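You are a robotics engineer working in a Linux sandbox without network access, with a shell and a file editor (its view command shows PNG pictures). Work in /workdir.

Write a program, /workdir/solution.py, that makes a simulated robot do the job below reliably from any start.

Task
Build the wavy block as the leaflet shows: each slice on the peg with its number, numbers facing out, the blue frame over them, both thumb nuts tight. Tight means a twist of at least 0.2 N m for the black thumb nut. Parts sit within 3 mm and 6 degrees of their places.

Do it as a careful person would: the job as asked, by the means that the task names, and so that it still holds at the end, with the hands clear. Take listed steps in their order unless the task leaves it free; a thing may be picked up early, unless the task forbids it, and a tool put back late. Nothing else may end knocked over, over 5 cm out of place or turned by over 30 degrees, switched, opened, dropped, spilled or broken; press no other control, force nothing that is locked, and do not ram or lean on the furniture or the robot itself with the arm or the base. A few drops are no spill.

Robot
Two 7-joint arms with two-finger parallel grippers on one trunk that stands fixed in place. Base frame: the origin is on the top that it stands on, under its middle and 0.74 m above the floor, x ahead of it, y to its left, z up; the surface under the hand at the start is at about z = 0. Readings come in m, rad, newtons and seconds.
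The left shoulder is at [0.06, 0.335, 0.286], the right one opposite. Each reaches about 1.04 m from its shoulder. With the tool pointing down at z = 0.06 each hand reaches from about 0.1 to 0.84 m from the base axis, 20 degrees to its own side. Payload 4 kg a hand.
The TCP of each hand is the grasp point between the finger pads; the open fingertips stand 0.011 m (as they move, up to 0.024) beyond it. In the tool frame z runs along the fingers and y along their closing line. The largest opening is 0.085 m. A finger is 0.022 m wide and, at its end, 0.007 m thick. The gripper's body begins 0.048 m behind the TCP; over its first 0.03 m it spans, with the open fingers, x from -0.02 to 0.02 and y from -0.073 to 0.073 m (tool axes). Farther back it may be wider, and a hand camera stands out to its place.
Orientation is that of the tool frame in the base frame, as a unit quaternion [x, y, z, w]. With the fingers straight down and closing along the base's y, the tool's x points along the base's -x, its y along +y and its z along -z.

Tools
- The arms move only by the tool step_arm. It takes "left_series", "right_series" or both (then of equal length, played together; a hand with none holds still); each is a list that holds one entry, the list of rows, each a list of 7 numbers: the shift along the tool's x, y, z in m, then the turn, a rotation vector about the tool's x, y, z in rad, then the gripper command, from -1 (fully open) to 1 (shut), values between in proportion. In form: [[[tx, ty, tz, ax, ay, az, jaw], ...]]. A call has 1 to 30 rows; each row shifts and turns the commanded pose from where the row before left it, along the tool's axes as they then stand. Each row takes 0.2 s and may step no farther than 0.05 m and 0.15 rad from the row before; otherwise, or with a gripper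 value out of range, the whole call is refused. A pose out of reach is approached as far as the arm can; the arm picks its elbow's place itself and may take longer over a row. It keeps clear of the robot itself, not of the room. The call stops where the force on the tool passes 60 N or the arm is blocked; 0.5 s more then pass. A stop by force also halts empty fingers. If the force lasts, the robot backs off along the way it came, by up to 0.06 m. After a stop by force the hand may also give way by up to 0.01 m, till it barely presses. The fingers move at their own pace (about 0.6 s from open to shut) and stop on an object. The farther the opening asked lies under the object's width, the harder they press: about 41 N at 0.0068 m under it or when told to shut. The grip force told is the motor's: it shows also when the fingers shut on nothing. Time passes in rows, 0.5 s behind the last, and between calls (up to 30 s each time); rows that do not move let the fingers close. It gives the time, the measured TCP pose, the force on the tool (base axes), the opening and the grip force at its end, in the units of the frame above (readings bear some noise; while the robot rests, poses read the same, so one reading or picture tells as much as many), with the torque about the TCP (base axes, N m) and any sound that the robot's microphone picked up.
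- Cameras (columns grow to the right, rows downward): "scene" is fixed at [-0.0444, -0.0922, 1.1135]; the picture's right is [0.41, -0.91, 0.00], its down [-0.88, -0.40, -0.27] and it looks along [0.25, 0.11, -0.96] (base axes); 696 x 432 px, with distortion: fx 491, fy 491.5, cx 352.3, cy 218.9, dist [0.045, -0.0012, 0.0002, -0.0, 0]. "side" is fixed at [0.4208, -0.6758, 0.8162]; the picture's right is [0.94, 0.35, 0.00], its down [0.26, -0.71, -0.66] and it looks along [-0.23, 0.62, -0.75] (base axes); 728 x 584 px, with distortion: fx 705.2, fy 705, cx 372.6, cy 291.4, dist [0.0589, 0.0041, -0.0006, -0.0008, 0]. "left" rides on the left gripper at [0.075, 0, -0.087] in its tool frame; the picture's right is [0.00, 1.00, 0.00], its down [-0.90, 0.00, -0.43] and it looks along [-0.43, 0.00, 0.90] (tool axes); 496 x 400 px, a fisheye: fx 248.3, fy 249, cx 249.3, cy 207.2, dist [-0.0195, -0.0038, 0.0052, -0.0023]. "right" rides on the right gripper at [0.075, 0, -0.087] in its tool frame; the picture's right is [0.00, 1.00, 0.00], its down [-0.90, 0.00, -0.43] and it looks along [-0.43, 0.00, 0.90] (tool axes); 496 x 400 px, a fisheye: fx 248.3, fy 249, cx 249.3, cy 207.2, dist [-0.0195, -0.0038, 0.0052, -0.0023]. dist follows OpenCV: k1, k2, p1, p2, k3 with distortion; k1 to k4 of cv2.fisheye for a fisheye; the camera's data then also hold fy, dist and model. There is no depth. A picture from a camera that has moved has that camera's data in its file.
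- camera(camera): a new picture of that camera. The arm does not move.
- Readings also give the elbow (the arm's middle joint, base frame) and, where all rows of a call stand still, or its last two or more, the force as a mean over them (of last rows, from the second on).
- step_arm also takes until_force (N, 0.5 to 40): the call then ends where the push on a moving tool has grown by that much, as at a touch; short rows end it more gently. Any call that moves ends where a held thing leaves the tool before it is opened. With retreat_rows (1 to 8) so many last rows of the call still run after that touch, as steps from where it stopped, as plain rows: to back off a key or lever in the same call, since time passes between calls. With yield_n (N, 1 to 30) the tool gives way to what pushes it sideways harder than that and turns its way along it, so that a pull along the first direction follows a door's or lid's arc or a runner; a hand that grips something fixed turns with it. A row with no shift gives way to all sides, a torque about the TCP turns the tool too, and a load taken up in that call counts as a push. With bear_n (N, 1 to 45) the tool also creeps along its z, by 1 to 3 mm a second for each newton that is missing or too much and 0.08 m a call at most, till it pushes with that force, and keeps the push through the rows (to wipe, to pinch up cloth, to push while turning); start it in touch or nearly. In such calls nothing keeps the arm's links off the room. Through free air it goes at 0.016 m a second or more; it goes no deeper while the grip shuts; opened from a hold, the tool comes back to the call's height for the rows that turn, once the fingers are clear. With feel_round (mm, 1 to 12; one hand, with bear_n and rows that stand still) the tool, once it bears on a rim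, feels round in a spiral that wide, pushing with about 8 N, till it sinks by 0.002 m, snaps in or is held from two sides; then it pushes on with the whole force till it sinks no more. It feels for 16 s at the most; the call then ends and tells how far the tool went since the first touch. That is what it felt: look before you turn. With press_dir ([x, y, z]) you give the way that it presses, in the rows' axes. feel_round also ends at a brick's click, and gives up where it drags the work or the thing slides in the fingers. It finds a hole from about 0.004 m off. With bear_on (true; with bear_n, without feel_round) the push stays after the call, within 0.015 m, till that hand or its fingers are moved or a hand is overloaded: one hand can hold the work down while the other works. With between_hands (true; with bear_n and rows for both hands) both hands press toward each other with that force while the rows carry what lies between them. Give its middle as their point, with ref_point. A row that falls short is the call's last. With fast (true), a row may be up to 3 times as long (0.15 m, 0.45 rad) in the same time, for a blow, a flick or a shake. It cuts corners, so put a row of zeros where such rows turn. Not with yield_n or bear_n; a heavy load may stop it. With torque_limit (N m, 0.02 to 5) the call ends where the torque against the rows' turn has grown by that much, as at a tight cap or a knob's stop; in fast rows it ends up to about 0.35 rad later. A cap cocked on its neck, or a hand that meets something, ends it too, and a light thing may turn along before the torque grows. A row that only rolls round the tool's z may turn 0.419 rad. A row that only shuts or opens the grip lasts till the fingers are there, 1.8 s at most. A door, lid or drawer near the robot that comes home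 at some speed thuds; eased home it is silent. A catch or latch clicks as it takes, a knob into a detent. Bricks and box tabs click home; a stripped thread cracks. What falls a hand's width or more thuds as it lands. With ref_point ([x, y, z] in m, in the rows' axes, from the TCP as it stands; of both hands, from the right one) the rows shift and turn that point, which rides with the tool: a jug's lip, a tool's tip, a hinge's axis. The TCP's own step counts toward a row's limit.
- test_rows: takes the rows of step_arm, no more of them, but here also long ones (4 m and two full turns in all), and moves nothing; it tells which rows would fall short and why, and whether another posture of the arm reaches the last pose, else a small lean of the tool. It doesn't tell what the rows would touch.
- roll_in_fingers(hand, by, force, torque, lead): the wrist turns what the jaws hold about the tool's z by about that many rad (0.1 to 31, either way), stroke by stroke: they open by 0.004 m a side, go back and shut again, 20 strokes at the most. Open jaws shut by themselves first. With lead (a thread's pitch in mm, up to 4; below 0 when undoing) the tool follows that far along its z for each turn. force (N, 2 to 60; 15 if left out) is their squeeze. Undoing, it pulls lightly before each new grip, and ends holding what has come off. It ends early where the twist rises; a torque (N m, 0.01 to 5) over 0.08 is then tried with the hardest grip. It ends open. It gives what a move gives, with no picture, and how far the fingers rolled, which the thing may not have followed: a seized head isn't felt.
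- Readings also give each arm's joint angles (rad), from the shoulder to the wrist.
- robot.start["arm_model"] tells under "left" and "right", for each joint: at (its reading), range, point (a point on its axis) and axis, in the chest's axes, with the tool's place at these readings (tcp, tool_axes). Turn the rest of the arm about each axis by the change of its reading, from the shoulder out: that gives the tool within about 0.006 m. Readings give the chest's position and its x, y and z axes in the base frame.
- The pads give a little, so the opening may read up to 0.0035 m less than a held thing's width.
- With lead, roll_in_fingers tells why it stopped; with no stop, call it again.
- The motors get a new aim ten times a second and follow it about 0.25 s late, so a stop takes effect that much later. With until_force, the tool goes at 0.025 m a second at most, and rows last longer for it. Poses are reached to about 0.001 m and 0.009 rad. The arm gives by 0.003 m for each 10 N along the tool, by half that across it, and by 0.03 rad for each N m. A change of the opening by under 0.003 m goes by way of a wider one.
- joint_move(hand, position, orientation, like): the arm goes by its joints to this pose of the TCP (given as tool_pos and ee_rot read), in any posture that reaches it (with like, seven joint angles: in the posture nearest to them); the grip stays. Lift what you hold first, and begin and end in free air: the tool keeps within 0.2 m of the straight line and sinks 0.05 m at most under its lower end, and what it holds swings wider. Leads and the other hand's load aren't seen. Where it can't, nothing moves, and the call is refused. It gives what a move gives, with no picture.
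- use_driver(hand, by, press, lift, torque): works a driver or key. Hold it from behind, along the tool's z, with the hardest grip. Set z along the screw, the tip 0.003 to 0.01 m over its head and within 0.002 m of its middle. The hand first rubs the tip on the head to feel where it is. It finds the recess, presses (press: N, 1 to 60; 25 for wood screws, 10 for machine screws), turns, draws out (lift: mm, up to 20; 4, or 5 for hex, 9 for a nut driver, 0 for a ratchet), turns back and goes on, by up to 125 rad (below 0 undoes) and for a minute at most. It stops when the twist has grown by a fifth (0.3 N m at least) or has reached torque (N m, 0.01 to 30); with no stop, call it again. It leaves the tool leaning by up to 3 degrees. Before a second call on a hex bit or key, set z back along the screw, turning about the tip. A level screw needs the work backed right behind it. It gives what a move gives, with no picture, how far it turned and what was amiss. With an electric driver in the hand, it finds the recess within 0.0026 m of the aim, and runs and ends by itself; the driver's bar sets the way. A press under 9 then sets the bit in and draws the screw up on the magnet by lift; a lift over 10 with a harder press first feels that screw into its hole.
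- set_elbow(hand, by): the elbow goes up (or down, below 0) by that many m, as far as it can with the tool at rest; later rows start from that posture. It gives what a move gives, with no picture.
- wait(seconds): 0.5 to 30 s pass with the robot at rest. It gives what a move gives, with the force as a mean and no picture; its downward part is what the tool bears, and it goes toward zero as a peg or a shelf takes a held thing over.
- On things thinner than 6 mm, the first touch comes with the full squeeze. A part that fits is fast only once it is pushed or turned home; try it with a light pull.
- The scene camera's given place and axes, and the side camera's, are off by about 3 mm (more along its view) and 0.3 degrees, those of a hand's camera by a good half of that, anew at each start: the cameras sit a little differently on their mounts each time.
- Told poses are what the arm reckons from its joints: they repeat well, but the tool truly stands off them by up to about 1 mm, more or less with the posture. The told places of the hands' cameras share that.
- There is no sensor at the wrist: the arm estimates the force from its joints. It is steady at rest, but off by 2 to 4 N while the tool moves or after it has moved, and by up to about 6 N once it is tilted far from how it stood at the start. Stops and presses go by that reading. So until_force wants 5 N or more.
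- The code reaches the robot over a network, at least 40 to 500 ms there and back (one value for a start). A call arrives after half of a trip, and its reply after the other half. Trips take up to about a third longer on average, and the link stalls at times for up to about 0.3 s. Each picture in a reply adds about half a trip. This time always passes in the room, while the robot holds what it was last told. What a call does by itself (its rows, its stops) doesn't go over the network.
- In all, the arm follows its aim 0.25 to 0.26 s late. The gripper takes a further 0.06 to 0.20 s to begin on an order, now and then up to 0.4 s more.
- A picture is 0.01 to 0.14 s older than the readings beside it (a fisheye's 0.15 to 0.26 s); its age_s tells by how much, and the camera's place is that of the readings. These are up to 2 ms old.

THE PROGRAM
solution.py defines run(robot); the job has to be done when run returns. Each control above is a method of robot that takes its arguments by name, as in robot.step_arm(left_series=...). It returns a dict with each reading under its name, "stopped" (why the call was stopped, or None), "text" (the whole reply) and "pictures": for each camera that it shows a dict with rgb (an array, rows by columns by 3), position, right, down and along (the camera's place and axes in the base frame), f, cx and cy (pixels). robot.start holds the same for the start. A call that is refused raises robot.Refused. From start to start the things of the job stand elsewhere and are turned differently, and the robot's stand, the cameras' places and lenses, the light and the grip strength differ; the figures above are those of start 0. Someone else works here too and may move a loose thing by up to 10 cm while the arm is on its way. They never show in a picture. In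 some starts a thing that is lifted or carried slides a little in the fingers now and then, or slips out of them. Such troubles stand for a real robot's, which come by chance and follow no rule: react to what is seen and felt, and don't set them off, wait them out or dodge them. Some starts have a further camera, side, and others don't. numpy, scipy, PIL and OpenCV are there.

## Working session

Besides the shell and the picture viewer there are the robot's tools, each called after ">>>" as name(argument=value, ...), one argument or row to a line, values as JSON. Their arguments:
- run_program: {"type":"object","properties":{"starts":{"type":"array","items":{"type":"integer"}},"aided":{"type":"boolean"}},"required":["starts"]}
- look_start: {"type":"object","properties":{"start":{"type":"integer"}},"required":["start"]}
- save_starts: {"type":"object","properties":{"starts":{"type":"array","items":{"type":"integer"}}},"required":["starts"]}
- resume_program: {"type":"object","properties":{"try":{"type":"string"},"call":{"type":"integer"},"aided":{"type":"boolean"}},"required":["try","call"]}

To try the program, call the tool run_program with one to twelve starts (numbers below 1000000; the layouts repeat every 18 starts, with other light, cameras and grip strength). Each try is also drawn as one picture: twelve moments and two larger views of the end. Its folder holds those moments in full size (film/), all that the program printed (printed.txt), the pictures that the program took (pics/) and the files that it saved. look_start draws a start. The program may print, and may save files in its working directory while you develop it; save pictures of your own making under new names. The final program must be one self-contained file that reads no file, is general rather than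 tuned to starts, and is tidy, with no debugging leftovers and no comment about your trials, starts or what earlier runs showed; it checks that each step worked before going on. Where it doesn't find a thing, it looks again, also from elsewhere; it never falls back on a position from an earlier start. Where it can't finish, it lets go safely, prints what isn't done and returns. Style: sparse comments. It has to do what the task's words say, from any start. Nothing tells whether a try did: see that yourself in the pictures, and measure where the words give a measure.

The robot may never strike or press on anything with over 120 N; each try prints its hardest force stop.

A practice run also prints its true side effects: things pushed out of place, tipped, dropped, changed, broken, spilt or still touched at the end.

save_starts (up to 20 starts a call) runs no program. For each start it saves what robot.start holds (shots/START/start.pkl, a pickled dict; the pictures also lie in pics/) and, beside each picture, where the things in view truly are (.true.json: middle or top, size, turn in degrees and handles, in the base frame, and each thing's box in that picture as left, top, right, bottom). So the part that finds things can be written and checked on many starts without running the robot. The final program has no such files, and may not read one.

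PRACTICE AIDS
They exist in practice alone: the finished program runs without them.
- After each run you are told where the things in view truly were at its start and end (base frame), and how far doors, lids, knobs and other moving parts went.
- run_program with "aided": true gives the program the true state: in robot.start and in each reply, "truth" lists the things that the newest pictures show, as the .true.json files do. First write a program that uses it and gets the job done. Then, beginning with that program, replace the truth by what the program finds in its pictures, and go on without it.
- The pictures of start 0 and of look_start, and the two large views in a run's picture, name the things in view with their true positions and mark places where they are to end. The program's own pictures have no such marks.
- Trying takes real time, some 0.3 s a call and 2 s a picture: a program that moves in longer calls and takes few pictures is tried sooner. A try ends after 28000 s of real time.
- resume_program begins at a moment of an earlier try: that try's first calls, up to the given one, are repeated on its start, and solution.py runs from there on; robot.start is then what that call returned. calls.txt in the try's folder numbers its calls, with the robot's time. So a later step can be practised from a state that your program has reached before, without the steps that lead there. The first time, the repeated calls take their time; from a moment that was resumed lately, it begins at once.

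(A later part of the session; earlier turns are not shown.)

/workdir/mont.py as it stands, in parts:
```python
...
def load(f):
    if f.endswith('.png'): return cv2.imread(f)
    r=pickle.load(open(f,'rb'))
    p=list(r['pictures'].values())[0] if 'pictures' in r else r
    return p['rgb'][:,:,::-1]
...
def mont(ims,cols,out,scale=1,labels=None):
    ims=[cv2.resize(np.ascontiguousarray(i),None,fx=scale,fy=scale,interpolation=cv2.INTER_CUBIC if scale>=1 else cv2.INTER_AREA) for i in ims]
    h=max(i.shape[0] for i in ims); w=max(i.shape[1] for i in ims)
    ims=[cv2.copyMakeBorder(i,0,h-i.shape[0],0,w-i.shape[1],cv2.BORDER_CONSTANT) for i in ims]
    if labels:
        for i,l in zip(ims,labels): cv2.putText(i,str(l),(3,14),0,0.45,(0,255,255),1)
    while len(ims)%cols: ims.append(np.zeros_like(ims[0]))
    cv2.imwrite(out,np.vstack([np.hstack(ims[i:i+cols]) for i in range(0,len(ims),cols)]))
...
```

View /workdir/v/a.png

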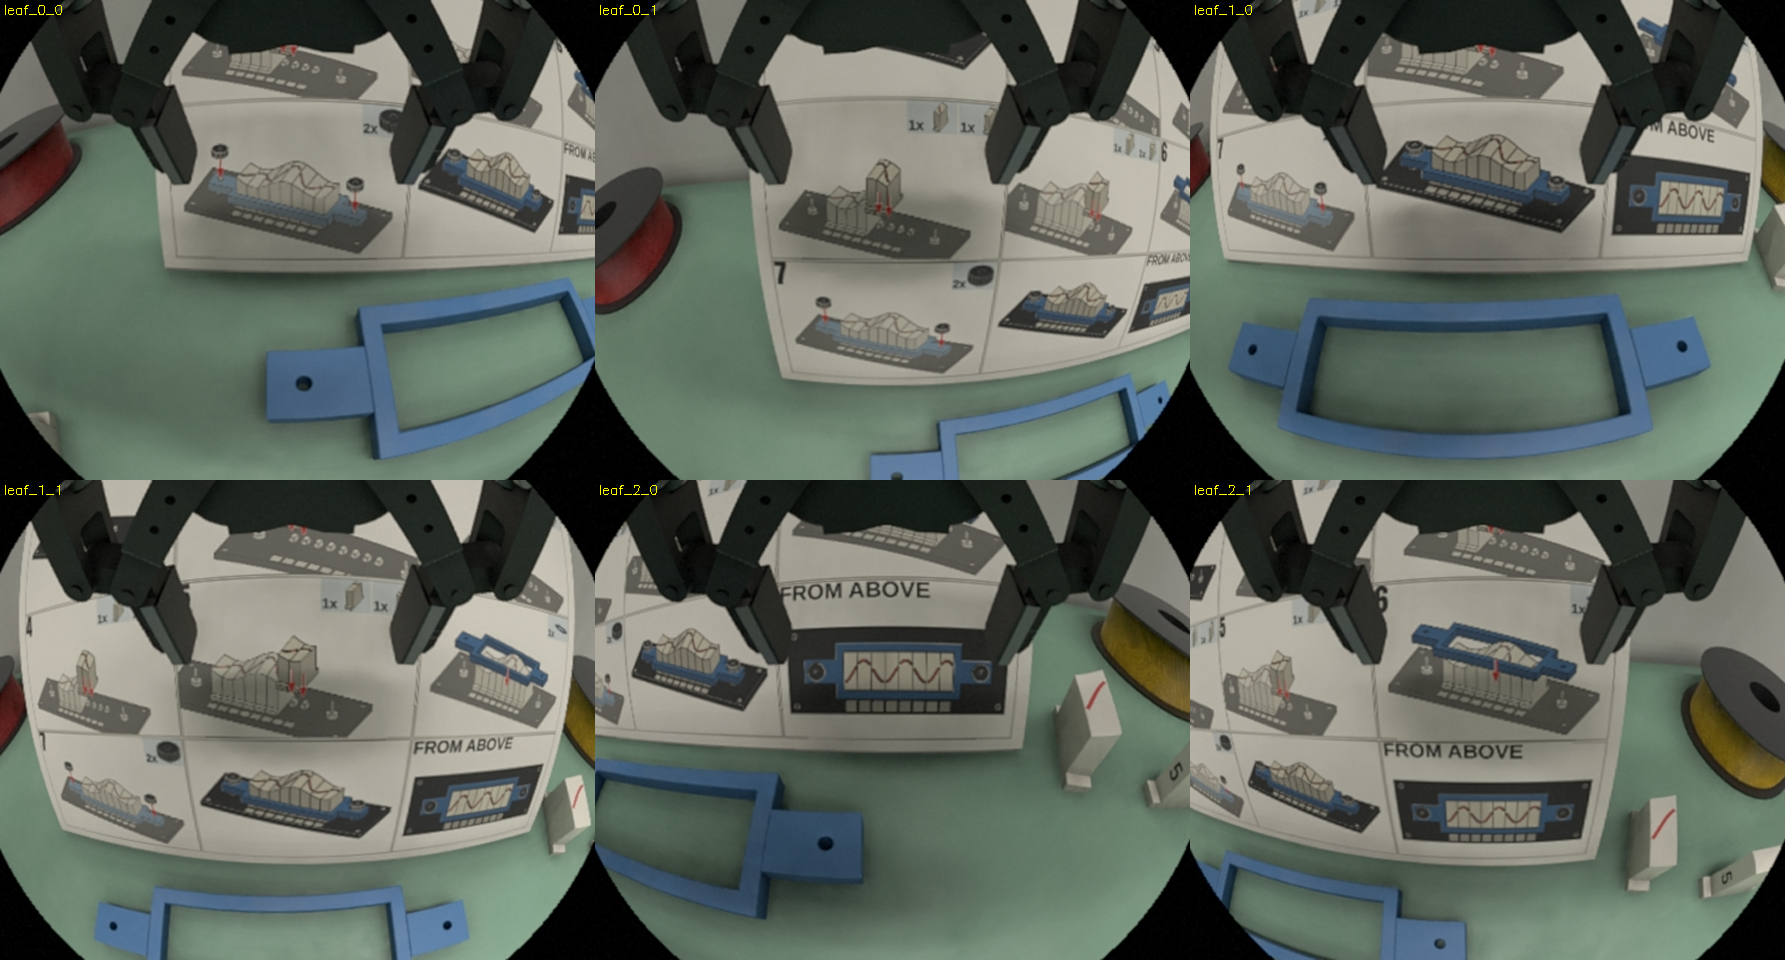

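View /workdir/v/b.png

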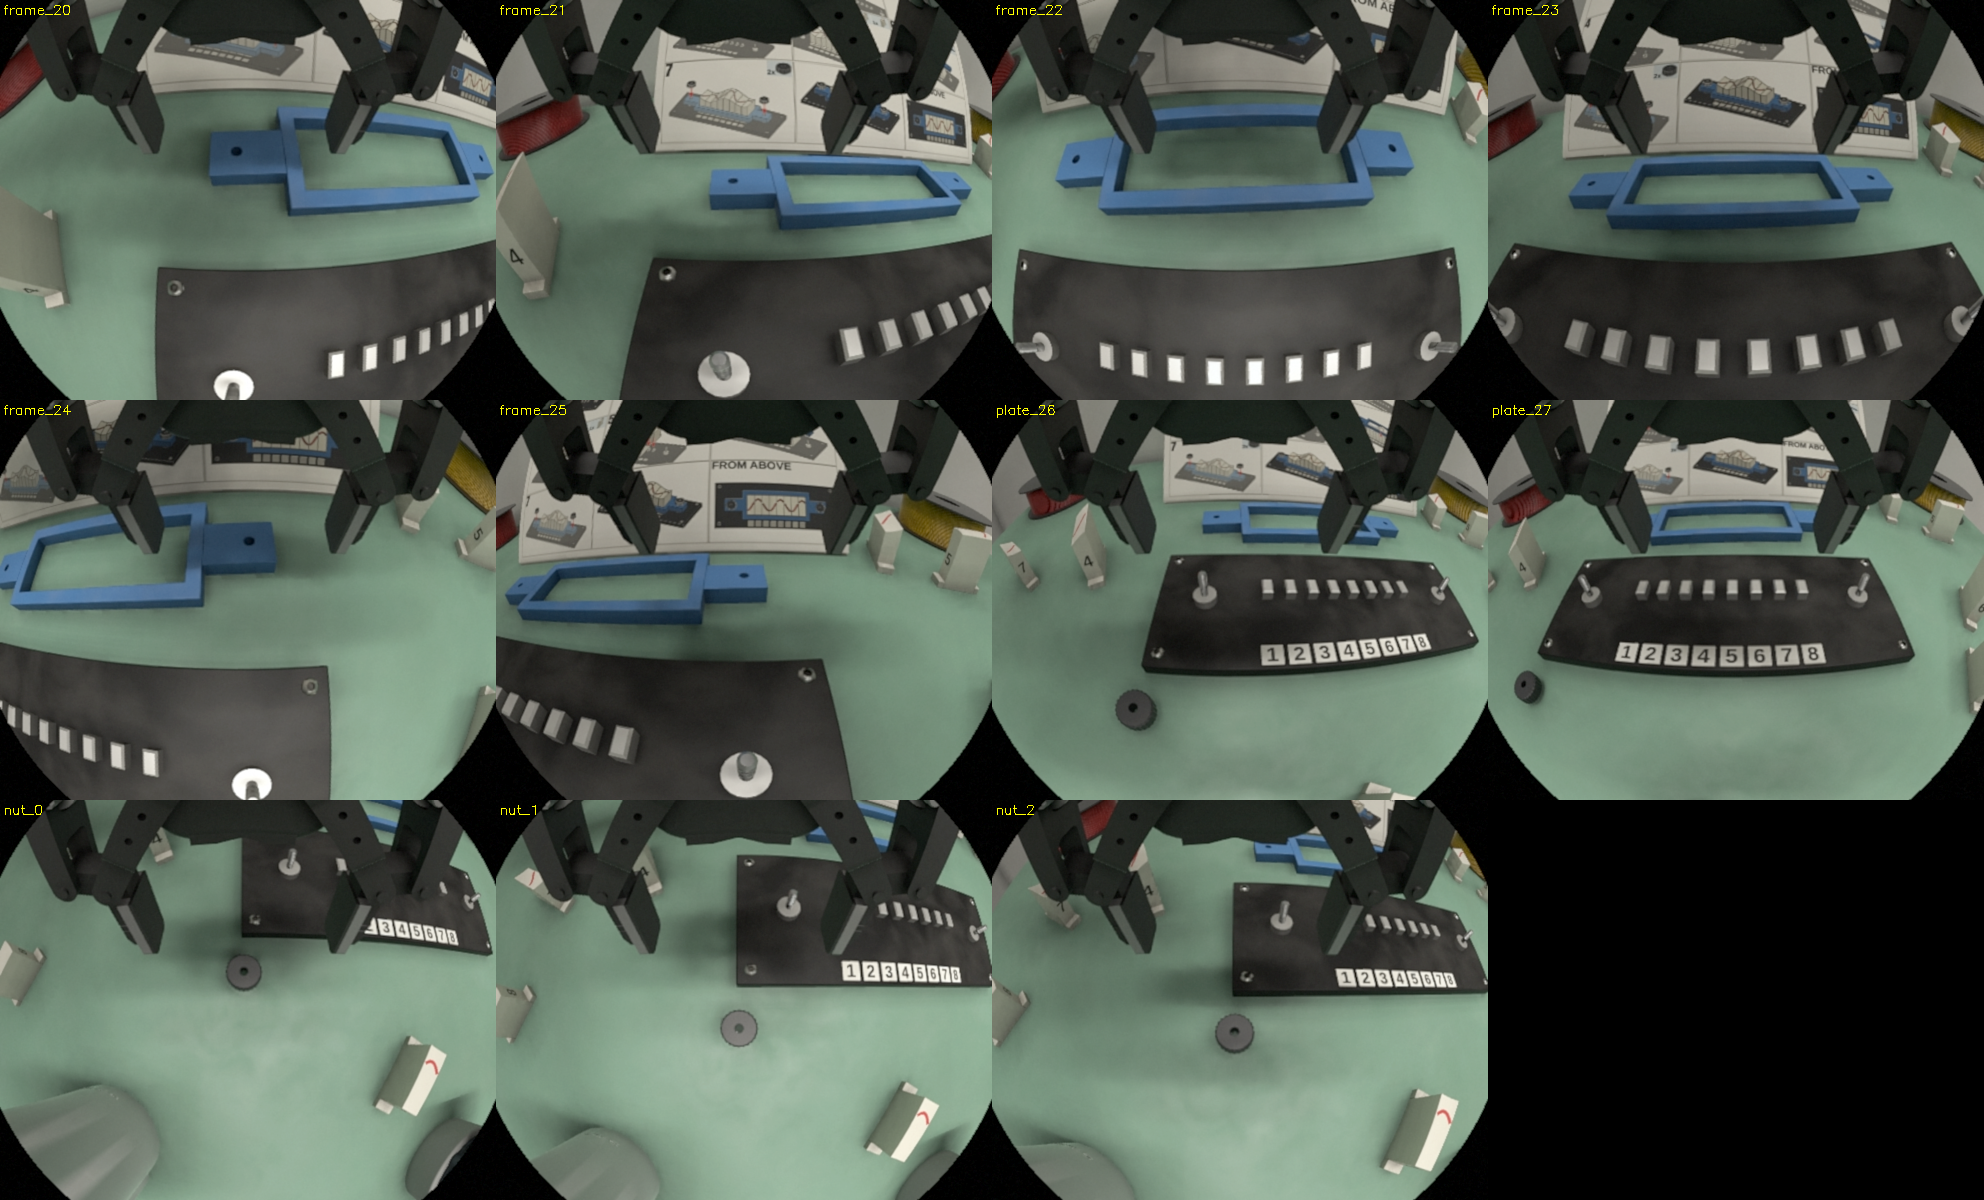

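```bash
cd /workdir; cat > t1.py <<'EOF'
import pickle, numpy as np
from scipy.spatial.transform import Rotation as Rot
np.set_printoptions(precision=4,suppress=True,linewidth=150)
for st in [0,7]:
  s=pickle.load(open(f'shots/{st}/start.pkl','rb'))
  for h in ['left','right']:
    m=s['arm_model'][h]
    P=np.array(m['point']);A=np.array(m['axis']);tcp=np.array(m['tcp']);Rt=np.array(m['tool_axes']).T
    for i in range(7):
        R=Rot.from_rotvec(-A[i]/np.linalg.norm(A[i])*m['at'][i]).as_matrix()
        P[i+1:]=(P[i+1:]-P[i])@R.T+P[i]; A[i+1:]=A[i+1:]@R.T; tcp=R@(tcp-P[i])+P[i]; Rt=R@Rt
    print(st,h);print(np.c_[P,A]);print(tcp,Rt.ravel())
EOF
python3 t1.py; grep -n "go" runs/003_start0/printed.txt | sed -n 18,44p | cut -c1-170; python3 -c "
import cv2,numpy as np
a=cv2.imread('shots/0/pics/000_side.png'); b=cv2.imread('shots/8/pics/000_side.png'); c=cv2.imread('shots/14/pics/000_side.png');d=cv2.imread('shots/12/pics/000_side.png')
cv2.imwrite('v/a.png',(255*(np.vstack([np.hstack([a,b]),np.hstack([c,d])])/255)**0.8).astype(np.uint8))"
```

```text
0 left
[[ 0.06    0.33   -0.1283  0.      0.     -1.    ]
 [ 0.06    0.3354  0.      0.      1.0001  0.    ]
 [ 0.06    0.3418  0.2104  0.      0.      1.    ]
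 [ 0.06    0.3353  0.4208 -0.0001  1.     -0.0001]
 [ 0.06    0.3291  0.6292  0.      0.      1.    ]
 [ 0.06    0.3288  0.7352 -0.0001  1.     -0.    ]
 [ 0.06    0.3287  0.9027  0.0001 -0.      1.    ]]
[0.0601 0.3288 1.0447] [-1.      0.      0.0001 -0.     -1.     -0.      0.0001 -0.      1.    ]
0 right
[[ 0.06   -0.33   -0.1283  0.      0.      1.    ]
 [ 0.06   -0.3354  0.      0.      1.      0.    ]
 [ 0.06   -0.3418  0.2104  0.      0.     -1.    ]
 [ 0.06   -0.3354  0.4208  0.      0.9999 -0.    ]
 [ 0.0599 -0.329   0.6292  0.0001 -0.0001 -1.    ]
 [ 0.0599 -0.3288  0.7352  0.      1.      0.    ]
 [ 0.0599 -0.3286  0.9026  0.0002 -0.0001 -1.    ]]
[ 0.0599 -0.3285  1.0447] [-1.     -0.0001 -0.0002  0.0001 -1.      0.0001 -0.0002  0.0001  1.    ]
7 left
[[ 0.06    0.33   -0.1283  0.      0.     -1.    ]
 [ 0.06    0.3354  0.      0.0001  1.0001  0.    ]
 [ 0.06    0.3418  0.2104 -0.      0.      1.    ]
 [ 0.06    0.3354  0.4208 -0.      1.     -0.    ]
 [ 0.06    0.329   0.6293 -0.0001  0.      1.    ]
 [ 0.06    0.3289  0.7352 -0.0001  1.      0.    ]
 [ 0.06    0.3287  0.9026 -0.0001 -0.      1.    ]]
[0.06   0.3288 1.0447] [-1.      0.     -0.0001 -0.     -1.     -0.     -0.0001 -0.      1.    ]
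7 right
[[ 0.06   -0.33   -0.1283  0.      0.      1.    ]
 [ 0.06   -0.3354  0.     -0.      1.      0.    ]
 [ 0.06   -0.3418  0.2104  0.      0.     -1.    ]
 [ 0.06   -0.3354  0.4208  0.0001  1.0001  0.    ]
 [ 0.0601 -0.329   0.6292  0.      0.     -1.    ]
 [ 0.06   -0.3288  0.7353  0.      1.      0.    ]
 [ 0.0601 -0.3286  0.9027 -0.0001 -0.     -1.    ]]
[ 0.06   -0.3286  1.0448] [-1.     -0.0001  0.0001  0.0001 -1.      0.      0.0001  0.      1.    ]
19:left go [0.33 0.06 0.2 ] -> [0.3294, 0.0595, 0.2001] [0.0, 1.0, -0.003, 0.003] [0.222, 0.393, -0.752, 1.866, 0.316, 1.0, 2.033] [1.1, -0.1, 0.1] 0.0851 None []
20:left go [0.29 0.05 0.14] -> [0.2896, 0.0501, 0.1399] [0.0, 1.0, 0.0, 0.0] [0.36, 0.459, -0.7, 2.016, 0.407, 0.806, 1.845] [1.2, 0.4, 0.3] 0.0851 None []
21:left go [0.29  0.15  0.085] -> [0.289, 0.1497, 0.0853] [0.0, 1.0, -0.003, 0.0] [0.176, 0.457, -0.623, 2.3, 0.536, 0.522, 1.916] [0.8, -0.1, 0.9] 0.0851 None []
22:left go [0.29  0.05  0.085] -> [0.2897, 0.0496, 0.085] [0.0, 1.0, 0.001, 0.0] [0.443, 0.565, -0.606, 2.079, 0.529, 0.651, 1.735] [0.5, -0.6, 0.6] 0.0851 None []
23:left go [ 0.29  -0.05   0.085] -> [0.2898, -0.0509, 0.0854] [0.0, 1.0, 0.001, 0.0] [0.648, 0.689, -0.572, 1.806, 0.504, 0.798, 1.663] [1.1, -0.6, -0.9] 0.0851 None []
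24:left go [0.29 0.05 0.14] -> [0.2894, 0.0496, 0.1402] [-0.563, 0.826, 0.0, 0.0] [0.618, 0.386, -0.342, 2.023, 0.185, 0.763, 0.873] [0.9, -1.0, 1.5] 0.0851 None []
25:left go [0.29  0.15  0.085] -> [0.289, 0.1495, 0.0846] [-0.563, 0.827, -0.002, -0.001] [0.424, 0.398, -0.298, 2.307, 0.253, 0.463, 1.019] [0.4, -0.1, 0.6] 0.0851 None 
26:left go [0.29  0.05  0.085] -> [0.2898, 0.0495, 0.0854] [-0.563, 0.827, 0.0, 0.001] [0.688, 0.497, -0.26, 2.087, 0.229, 0.585, 0.836] [1.2, 0.2, 0.3] 0.0851 None []
27:left go [ 0.29  -0.05   0.085] -> [0.2907, -0.0504, 0.0864] [-0.563, 0.827, -0.001, 0.0] [0.846, 0.621, -0.26, 1.817, 0.227, 0.731, 0.717] [0.4, -0.4, -0.1] 0.0851 Non
28:left go [0.29 0.05 0.14] -> [0.2901, 0.0494, 0.1401] [0.891, -0.453, 0.001, 0.002] [0.859, 0.36, -0.026, 2.033, 0.009, 0.747, 0.052] [0.9, -0.3, 1.8] 0.0851 None []
29:left go [0.29  0.15  0.085] -> [0.2901, 0.1494, 0.0851] [0.891, -0.454, 0.0, 0.001] [0.641, 0.377, -0.023, 2.311, 0.014, 0.454, 0.269] [1.1, -0.7, 1.3] 0.0851 None []
30:left go [0.29  0.05  0.085] -> [0.2894, 0.0486, 0.0851] [0.891, -0.454, -0.001, 0.0] [0.895, 0.478, 0.017, 2.094, -0.014, 0.571, 0.073] [1.1, 0.1, 0.4] 0.0851 None []
31:left go [ 0.29  -0.05   0.085] -> [0.2896, -0.0509, 0.0854] [0.891, -0.453, 0.0, -0.001] [1.038, 0.604, 0.019, 1.822, -0.016, 0.719, -0.07] [0.9, -0.7, 0.8] 0.0851 Non
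32:left go [0.29 0.05 0.14] -> [0.2896, 0.0491, 0.141] [1.0, -0.002, -0.002, 0.002] [1.098, 0.361, 0.283, 2.037, -0.15, 0.763, -0.719] [1.2, 0.9, 0.1] 0.0851 None []
33:left go [0.29  0.15  0.085] -> [0.2901, 0.1496, 0.086] [1.0, -0.004, -0.003, 0.002] [0.845, 0.375, 0.241, 2.316, -0.206, 0.471, -0.428] [0.3, 0.2, 1.7] 0.0851 None []
34:left go [0.29  0.05  0.085] -> [0.2902, 0.0492, 0.0854] [1.0, -0.004, -0.002, -0.002] [1.087, 0.485, 0.279, 2.096, -0.232, 0.593, -0.639] [1.2, 0.3, 0.1] 0.0851 None [
35:left go [ 0.29  -0.05   0.085] -> [0.2898, -0.0507, 0.0854] [1.0, -0.004, -0.002, -0.002] [1.211, 0.613, 0.276, 1.827, -0.236, 0.738, -0.799] [0.5, 0.1, 1.0] 0.0851 No
36:left go [0.29 0.05 0.14] -> [0.2903, 0.05, 0.1412] [0.863, 0.505, -0.001, 0.0] [1.377, 0.401, 0.66, 2.049, -0.344, 0.799, -1.571] [1.2, -0.2, 0.5] 0.0851 None []
37:left go [0.29  0.15  0.085] -> [0.2902, 0.1501, 0.0859] [0.864, 0.504, -0.002, 0.001] [1.096, 0.405, 0.567, 2.327, -0.456, 0.511, -1.218] [-0.6, -1.0, 2.0] 0.0851 None
38:left go [0.29  0.05  0.085] -> [0.2904, 0.0506, 0.0866] [0.864, 0.504, -0.001, 0.0] [1.292, 0.513, 0.564, 2.112, -0.461, 0.637, -1.464] [1.0, -0.1, 0.0] 0.0851 None []
39:left go [ 0.29  -0.05   0.085] -> [0.2902, -0.0502, 0.0863] [0.864, 0.504, 0.0, -0.001] [1.398, 0.648, 0.559, 1.838, -0.466, 0.792, -1.651] [0.9, 0.1, 1.1] 0.0851 None
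40:left go [0.29 0.05 0.14] -> [0.2893, 0.0495, 0.1419] [0.891, -0.453, 0.002, 0.001] [0.932, 0.353, 0.066, 2.037, -0.033, 0.749, 0.094] [1.3, 0.8, 1.0] 0.0851 None []
41:left go [0.29 0.05 0.14] -> [0.29, 0.049, 0.1416] [0.003, 1.0, 0.0, 0.001] [0.508, 0.408, -0.492, 2.016, 0.272, 0.78, 1.984] [0.2, -0.5, 0.9] 0.0851 None []
42:left go [0.42 0.17 0.14] -> [0.4204, 0.1694, 0.1411] [0.002, 1.0, -0.002, -0.002] [0.096, 0.459, -0.431, 1.916, 0.25, 0.819, 2.485] [0.9, 0.7, 0.8] 0.0851 None []
43:left go [0.41 0.17 0.05] -> [0.4097, 0.169, 0.0508] [0.002, 1.0, -0.001, -0.001] [0.185, 0.623, -0.337, 2.04, 0.38, 0.539, 2.351] [0.7, 0.1, 1.4] 0.0851 None []
44:left go [0.38 0.17 0.07] -> [0.3797, 0.1687, 0.0716] [0.001, 0.969, -0.002, 0.246] [-0.058, 0.99, -1.279, 2.508, 1.784, 1.312, 0.668] [0.8, -0.4, -1.1] 0.0851 None []
45:left go [0.42 0.17 0.14] -> [0.4203, 0.1694, 0.1409] [0.004, 1.0, 0.0, -0.001] [-0.389, 1.072, -1.574, 1.901, 1.093, 1.417, 1.672] [0.4, -0.5, 1.0] 0.0851 None []
```

View /workdir/v/a.png

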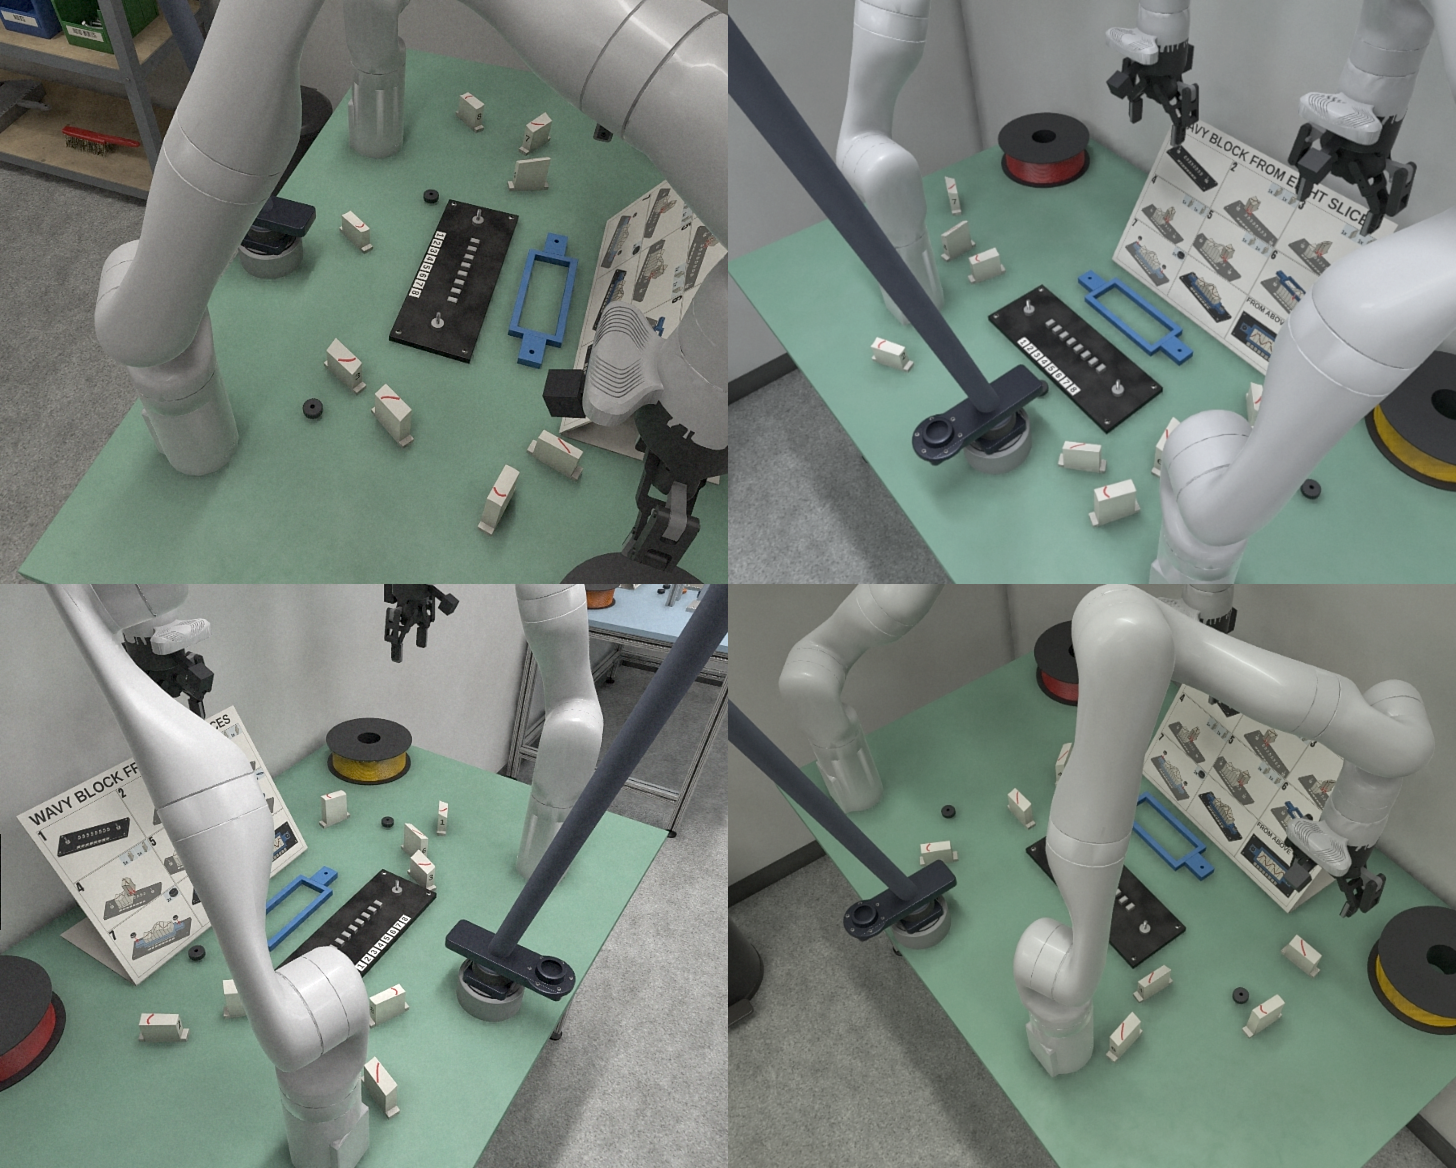

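```bash
cd /workdir; mkdir -p src; cat > src/a_core.py <<'EOF'
import itertools

import cv2
import numpy as np
from scipy import ndimage
from scipy.spatial.transform import Rotation

HANDS = ("left", "right")
X, Y, Z = np.eye(3)
MM = 1e-3


# ---------------------------------------------------------------- rigid motions

def turn(vector):
    return Rotation.from_rotvec(vector).as_matrix()


def pose(position=(0, 0, 0), axes=None):
    T = np.eye(4)
    T[:3, 3] = position
    if axes is not None:
        T[:3, :3] = axes
    return T


def twist(six):
    return pose(six[:3], turn(six[3:]))


def untwist(T):
    return np.r_[T[:3, 3], Rotation.from_matrix(T[:3, :3]).as_rotvec()]


def inv(T):
    return pose(-T[:3, :3].T @ T[:3, 3], T[:3, :3].T)


def apply(T, points):
    return np.asarray(points, float) @ T[:3, :3].T + T[:3, 3]


def flat(x, y, yaw, z=0.0):
    return pose((x, y, z), turn(Z * yaw))


def yaw_of(T):
    return float(np.arctan2(T[1, 0], T[0, 0]))


def raised(T, height):
    return pose(Z * height) @ T


def backed(T, distance):
    return T @ pose(-Z * distance)


def gap(A, B):
    six = untwist(inv(A) @ B)
    return np.linalg.norm(six[:3]), np.linalg.norm(six[3:])


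def wrap(angle):
    return (angle + np.pi) % (2 * np.pi) - np.pi


def unit(v):
    return v / (np.linalg.norm(v, axis=-1, keepdims=True) + 1e-12)


def tool_down(position, yaw):
    """The tool pointing down, with its x (the camera's side) toward yaw."""
    return pose(position, turn(Z * yaw) @ np.diag([1.0, -1.0, -1.0]))


# ---------------------------------------------------------------- cameras

class View:
    def __init__(self, picture, hand=None, tool=None):
        self.rgb = np.ascontiguousarray(picture["rgb"], np.uint8)
        self.height, self.width = self.rgb.shape[:2]
        axes = np.c_[picture["right"], picture["down"], picture["along"]]
        self.told = pose(picture["position"], Rotation.from_matrix(axes).as_matrix())
        self.T = self.told
        self.focal = np.array([picture["f"], picture.get("fy", picture["f"])], float)
        self.centre = np.array([picture["cx"], picture["cy"]], float) - PIXEL_SHIFT
        self.dist = np.r_[np.ravel(picture.get("dist", [])), np.zeros(5)][:5]
        self.fisheye = picture.get("model") == "fisheye"
        self.hand, self.tool = hand, tool

    @property
    def eye(self):
        return self.T[:3, 3]

    def bend(self, angle):
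        k, a2 = self.dist, angle * angle
        return angle * (1 + a2 * (k[0] + a2 * (k[1] + a2 * (k[2] + a2 * k[3]))))

    def lens(self, c):
        if self.fisheye:
            r = np.hypot(c[..., 0], c[..., 1]) + 1e-12
            angle = np.minimum(np.arctan2(r, c[..., 2]), 1.45)
            xy = c[..., :2] * (self.bend(angle) / r)[..., None]
        else:
            k1, k2, p1, p2, k3 = self.dist
            x, y = np.moveaxis(np.clip(c[..., :2] / np.maximum(c[..., 2:], 1e-3), -2, 2), -1, 0)
            r2 = x * x + y * y
            scale = 1 + r2 * (k1 + r2 * (k2 + r2 * k3))
            xy = np.stack([x * scale + 2 * p1 * x * y + p2 * (r2 + 2 * x * x),
                           y * scale + p1 * (r2 + 2 * y * y) + 2 * p2 * x * y], -1)
        return xy * self.focal + self.centre

    def project(self, points):
        return self.lens((np.asarray(points, float) - self.eye) @ self.T[:3, :3])

    def rays(self, pixels):
        pixels = np.asarray(pixels, float)
        xy = (pixels - self.centre) / self.focal
        if self.fisheye:
            r = np.linalg.norm(xy, axis=-1, keepdims=True) + 1e-12
            angle = r.copy()
            for _ in range(6):
                angle = np.minimum(angle + r - self.bend(angle), 1.45)
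            c = np.concatenate([xy / r * np.sin(angle), np.cos(angle)], -1)
        else:
            c = np.concatenate([xy, np.ones_like(xy[..., :1])], -1)
            for _ in range(8):
                c[..., :2] += (pixels - self.lens(c)) / self.focal
        return unit(c) @ self.T[:3, :3].T

    def on_level(self, pixels, height):
        d = self.rays(pixels)
        return self.eye + d * ((height - self.eye[2]) / np.minimum(d[..., 2:], -1e-3))


PIXEL_SHIFT = 0.0
EOF
cat > t2.py <<'EOF'
exec(open('src/a_core.py').read())
import pickle
np.set_printoptions(precision=4,suppress=True,linewidth=150)
ims=[]
for st,c in [(8,'side'),(14,'side'),(12,'side'),(11,'scene'),(16,'scene'),(0,'side')]:
    s=pickle.load(open(f'shots/{st}/start.pkl','rb'))
    v=View(s['pictures'][c]); im=(255*(v.rgb[:,:,::-1]/255)**0.7).astype(np.uint8)
    S=3
    im=cv2.resize(im,None,fx=S,fy=S,interpolation=cv2.INTER_CUBIC)
    def poly(P,col):
        cv2.polylines(im,[np.int32((v.project(P)+.5)*S)],False,col,1)
    a=np.linspace(0,6.283,40)
    for z in (0,0.035): poly(np.c_[0.043*np.cos(a),0.043*np.sin(a),z+0*a],(0,0,255))
    for z in (0.075,0.095): poly([[0.055,.023,z],[0.055,-.023,z],[-.11,-.023,z],[-.11,.023,z],[0.055,.023,z]],(0,255,255))
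    poly([[-0.015,0,0.095],[-0.015-0.15,0,0.095+0.5]],(255,0,255))
    u=np.int32(v.project([0,0,0.08])*S)
    im=cv2.copyMakeBorder(im,300,300,300,300,0)
    ims.append(im[u[1]+20:u[1]+520,u[0]+50:u[0]+550])
from mont import mont
mont(ims,3,'v/a.png')
EOF
python3 t2.py
```

```text
(no output)
```

View /workdir/v/a.png

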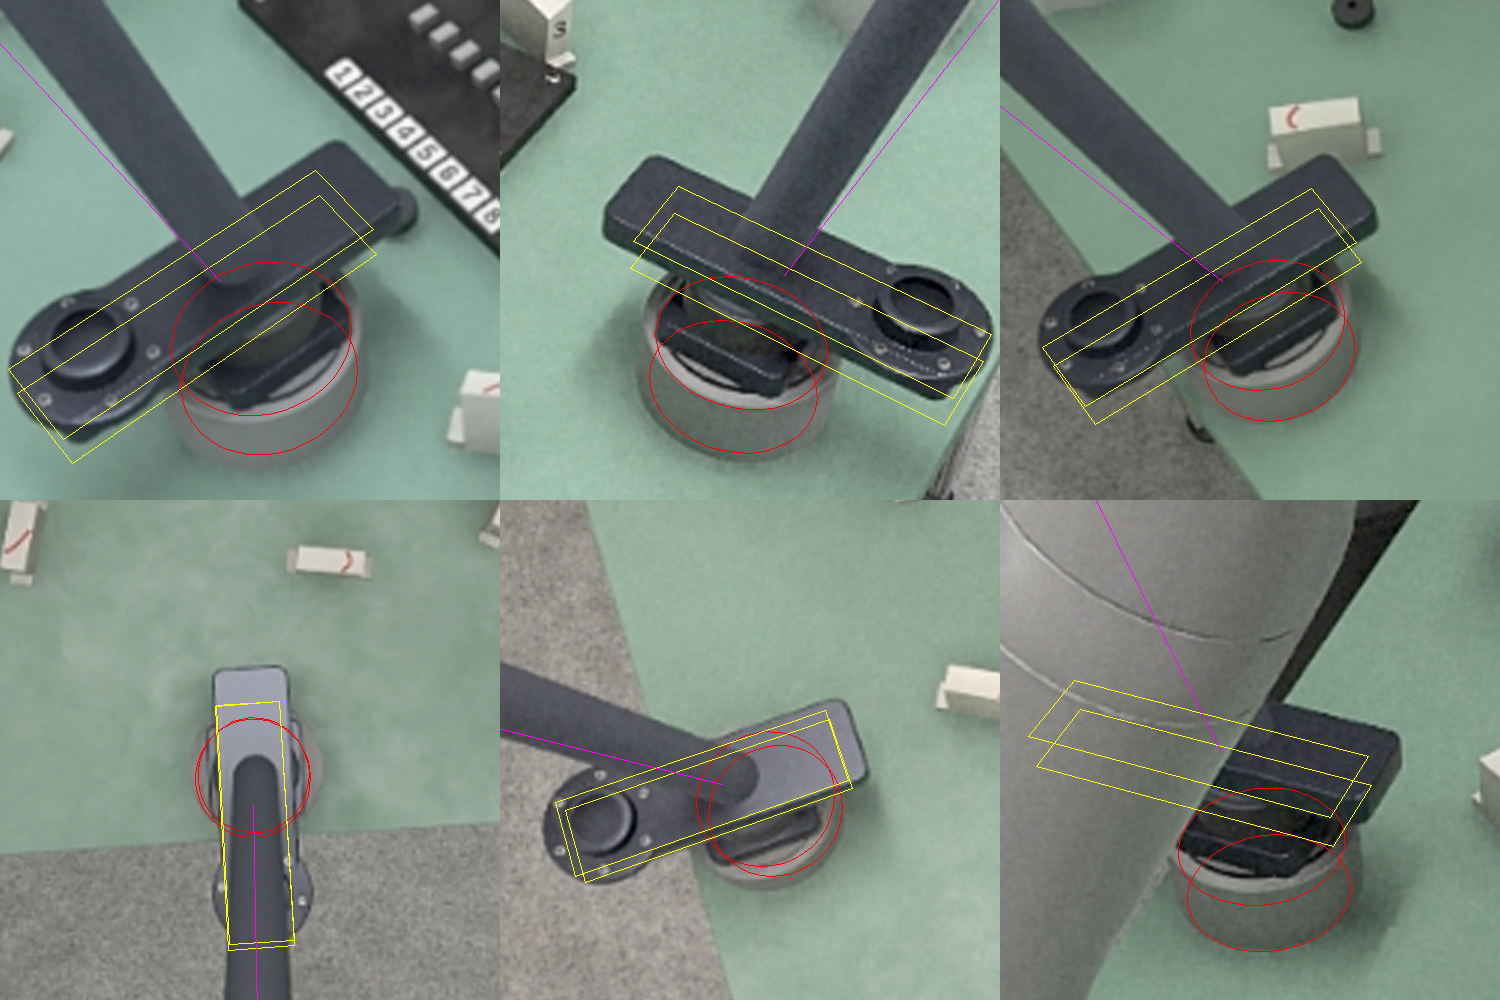

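```bash
cd /workdir; cat > src/b_arm.py <<'EOF'
# ---------------------------------------------------------------- arms

CAMERA_IN_TOOL = pose((0.075, 0, -0.087), Rotation.from_matrix(
    np.c_[[0, 1, 0], [-0.9025, 0, -0.4307], [-0.4307, 0, 0.9025]]).as_matrix())
WIDEST = 0.085


def finger_reach(opening):
    """How far the fingertips stand beyond the TCP."""
    return np.sqrt(0.0571 ** 2 - (opening / 2 - 0.0049) ** 2) - 0.032


def hand_balls(opening):
    """The hand as rows of x, y, z, radius in the tool frame."""
    tip, half = finger_reach(opening), opening / 2
    balls = [(0, 0, -0.068, 0.021), (0, 0, -0.112, 0.044), (0, 0, -0.165, 0.042), (0, 0, -0.215, 0.04),
             (0, 0, -0.262, 0.042), (0.081, 0, -0.099, 0.025), (0.055, 0, -0.16, 0.024)]
    for s in (-1, 1):
        for x in (-0.0075, 0, 0.0075):
            balls += [(x, s * (half + 0.0037), tip - 0.004, 0.004), (x, s * (half + 0.0045), tip - 0.011, 0.0045)]
        for x in (-0.005, 0.005):
            balls += [(x, s * (half + 0.007), tip - 0.021, 0.007), (x, s * (half + 0.009), tip - 0.032, 0.009)]
        balls += [(0, s * (half + 0.014), tip - 0.047, 0.016), (0, s * (0.6 * half + 0.029), -0.066, 0.02),
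                  (0, s * 0.025, -0.069, 0.021), (0, s * 0.045, -0.092, 0.024), (0.052, s * 0.03, -0.16, 0.022),
                  (0, s * 0.015, -0.31, 0.047)]
    return np.array(balls)


def spin(axis, angles):
    K = np.cross(np.eye(3), axis)
    angles = np.asarray(angles)[..., None, None]
    return np.eye(3) + np.sin(angles) * K + (1 - np.cos(angles)) * (K @ K)


class Arm:
    def __init__(self, model, chest):
        points, axes = np.array(model["point"], float), unit(np.array(model["axis"], float))
        tool = pose(model["tcp"], np.array(model["tool_axes"]).T)
        for i, angle in enumerate(model["at"]):
            back = pose(points[i]) @ pose(axes=turn(-axes[i] * angle)) @ pose(-points[i])
            points[i + 1:], axes[i + 1:] = apply(back, points[i + 1:]), axes[i + 1:] @ back[:3, :3].T
            tool = back @ tool
        self.points, self.axes = points + chest, np.round(axes)
        self.signs = self.axes.sum(1)
        self.tool = pose(tool[:3, 3] + chest, np.round(tool[:3, :3]))
        self.range = np.array(model["range"], float)
        self.shoulder = self.points[1]
        self.upper = self.points[3, 2] - self.points[1, 2]
        self.fore = self.points[5, 2] - self.points[3, 2]
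        self.wrist = self.tool[2, 3] - self.points[5, 2]

    def forward(self, q):
        """Tool poses and the places of the joints for rows of joint angles."""
        q = np.atleast_2d(q)
        R, t = np.tile(np.eye(3), (len(q), 1, 1)), np.zeros((len(q), 3))
        joints = []
        for i, point in enumerate(self.points):
            joints.append(R @ point + t)
            R = R @ spin(self.axes[i], q[:, i])
            t = joints[-1] - R @ point
        T = np.tile(np.eye(4), (len(q), 1, 1))
        T[:, :3, :3], T[:, :3, 3] = R @ self.tool[:3, :3], R @ self.tool[:3, 3] + t
        return T, np.stack(joints, 1)

    def inverse(self, T, swivel=0.0, flip=False):
        """Elbow-up joint angles for rows of tool poses, and how far each is inside the arm's limits."""
        T = np.reshape(T, (-1, 4, 4))
        wrist = T[:, :3, 3] - T[:, :3, 2] * self.wrist
        aim, q = wrist - self.shoulder, np.zeros((len(T), 7))
        q[:, 2] = swivel * self.signs[2]
        for _ in range(4):
            bend = ((aim ** 2).sum(1) - self.upper ** 2 - self.fore ** 2) / (2 * self.upper * self.fore)
            q[:, 3] = np.arccos(np.clip(bend, -1, 1))
            out = self.fore * np.sin(q[:, 3])
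            vx, vy, vz = out * np.cos(q[:, 2]), out * np.sin(q[:, 2]), self.upper + self.fore * np.cos(q[:, 3])
            slope = np.arccos(np.clip(aim[:, 2] / np.hypot(vx, vz), -1, 1))
            q[:, 1] = slope - np.arctan2(vx, vz)
            q[:, 0] = wrap(np.arctan2(aim[:, 1], aim[:, 0]) - np.arctan2(vy, np.hypot(vx, vz) * np.sin(slope)))
            reached, joints = self.forward(q * self.signs)
            miss = wrist - joints[:, 5]
            aim = aim + miss
        W = self.tool[:3, :3] @ reached[:, :3, :3].transpose(0, 2, 1) @ T[:, :3, :3] @ self.tool[:3, :3].T
        side = np.where(flip, -1.0, 1.0)
        q[:, 5] = side * np.arccos(np.clip(W[:, 2, 2], -1, 1))
        q[:, 4] = np.arctan2(side * W[:, 1, 2], side * W[:, 0, 2])
        q[:, 6] = np.arctan2(side * W[:, 2, 1], -side * W[:, 2, 0])
        q = q * self.signs
        return q, np.where(np.linalg.norm(miss, axis=1) < 0.001, self.slack(q), -1.0)

    def slack(self, q):
        room = np.minimum(q - self.range[:, 0], self.range[:, 1] - q)
        return np.minimum(room.min(-1), q[..., 3] - 0.3)

    def balls(self, q, opening, load=None):
        """Centres and radii of balls that cover the forearm, the hand and its load; the upper arm's come first."""
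        T, joints = self.forward(q)
        part = np.linspace(0, 1, 8)[:, None]
        upper = joints[:, 1:2] * (1 - part) + joints[:, 3:4] * part
        fore = joints[:, 3:4] * (1 - part[1:]) + joints[:, 5:6] * part[1:]
        hand = hand_balls(opening) if load is None else np.r_[hand_balls(opening), load]
        centres = hand[:, :3] @ T[:, :3, :3].transpose(0, 2, 1) + T[:, None, :3, 3]
        return np.concatenate([upper, fore, centres], 1), np.r_[np.full(8, 0.058), np.full(7, 0.05), hand[:, 3]]


UPPER_BALLS, ARM_BALLS = 8, 15
EOF
cat > t3.py <<'EOF'
for f in ['a_core','b_arm']: exec(open(f'src/{f}.py').read())
import pickle
np.set_printoptions(precision=4,suppress=True,linewidth=150)
ims=[]
for st,c,h in [(8,'side','left'),(8,'side','right'),(12,'side','right'),(14,'side','right'),(14,'side','left'),(5,'scene','right'),(4,'scene','right'),(13,'scene','left')]:
    s=pickle.load(open(f'shots/{st}/start.pkl','rb'))
    A=Arm(s['arm_model'][h],np.array(s['chest position']))
    q=np.array(s[h+'_joint angles']); T,J=A.forward(q)
    q2,sl=A.inverse(T,q[2]); print(T[0,:3,3],s[h+'_tool_pos'],q2-q,sl)
    v=View(s['pictures'][c]); im=(255*(v.rgb[:,:,::-1]/255)**0.6).astype(np.uint8)
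    S=2
    im=cv2.resize(im,None,fx=S,fy=S,interpolation=cv2.INTER_CUBIC)
    C,r=A.balls(q,0.085)
    for p,rr in zip(C[0],r):
        u=(v.project(p)+.5)*S; cv2.circle(im,tuple(np.int32(u)),int(rr/((p-v.eye)@v.T[:3,2])*v.focal[0]*S),(0,255,255),1)
    u=np.int32(v.project(T[0,:3,3]+[0,0,0.1])*S)
    im=cv2.copyMakeBorder(im,400,400,400,400,0)
    ims.append(im[u[1]+200:u[1]+600,u[0]+200:u[0]+600])
from mont import mont
mont(ims,4,'v/a.png')
EOF
python3 t3.py
```

```text
[0.4391 0.1358 0.2953] [0.4391, 0.1361, 0.2952] [[ 0.0002 -0.0003  0.      0.0006 -0.0002 -0.0003 -0.0003]] [0.6526]
[ 0.4139 -0.2019  0.3432] [0.4134, -0.2014, 0.3433] [[-0.     -0.0003  0.      0.0004 -0.0002 -0.0003 -0.0001]] [0.5644]
[ 0.4307 -0.4555  0.2525] [0.4315, -0.4551, 0.2528] [[ 0.0003  0.0001  0.     -0.0002 -0.      0.0002 -0.0003]] [0.588]
[ 0.4574 -0.4638  0.2926] [0.4571, -0.4634, 0.2922] [[ 0.0002  0.0001  0.     -0.0003 -0.0001  0.0002 -0.0003]] [0.529]
[0.5394 0.0688 0.3229] [0.539, 0.0686, 0.3223] [[ 0.0003 -0.0002  0.      0.0005 -0.0001 -0.0003 -0.0004]] [0.4683]
[ 0.3707 -0.2725  0.3188] [0.3707, -0.2721, 0.3192] [[-0.6441  0.568   0.      0.0005 -0.5427 -0.1924  0.7303]] [0.067]
[ 0.4151 -0.196   0.3539] [0.4156, -0.1961, 0.3539] [[-0.0002 -0.0004  0.      0.0006 -0.0004 -0.0004 -0.    ]] [0.5275]
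[0.4976 0.2164 0.2668] [0.4986, 0.2171, 0.2673] [[ 0.0002 -0.      0.      0.0002  0.     -0.0002 -0.0003]] [0.4596]
```

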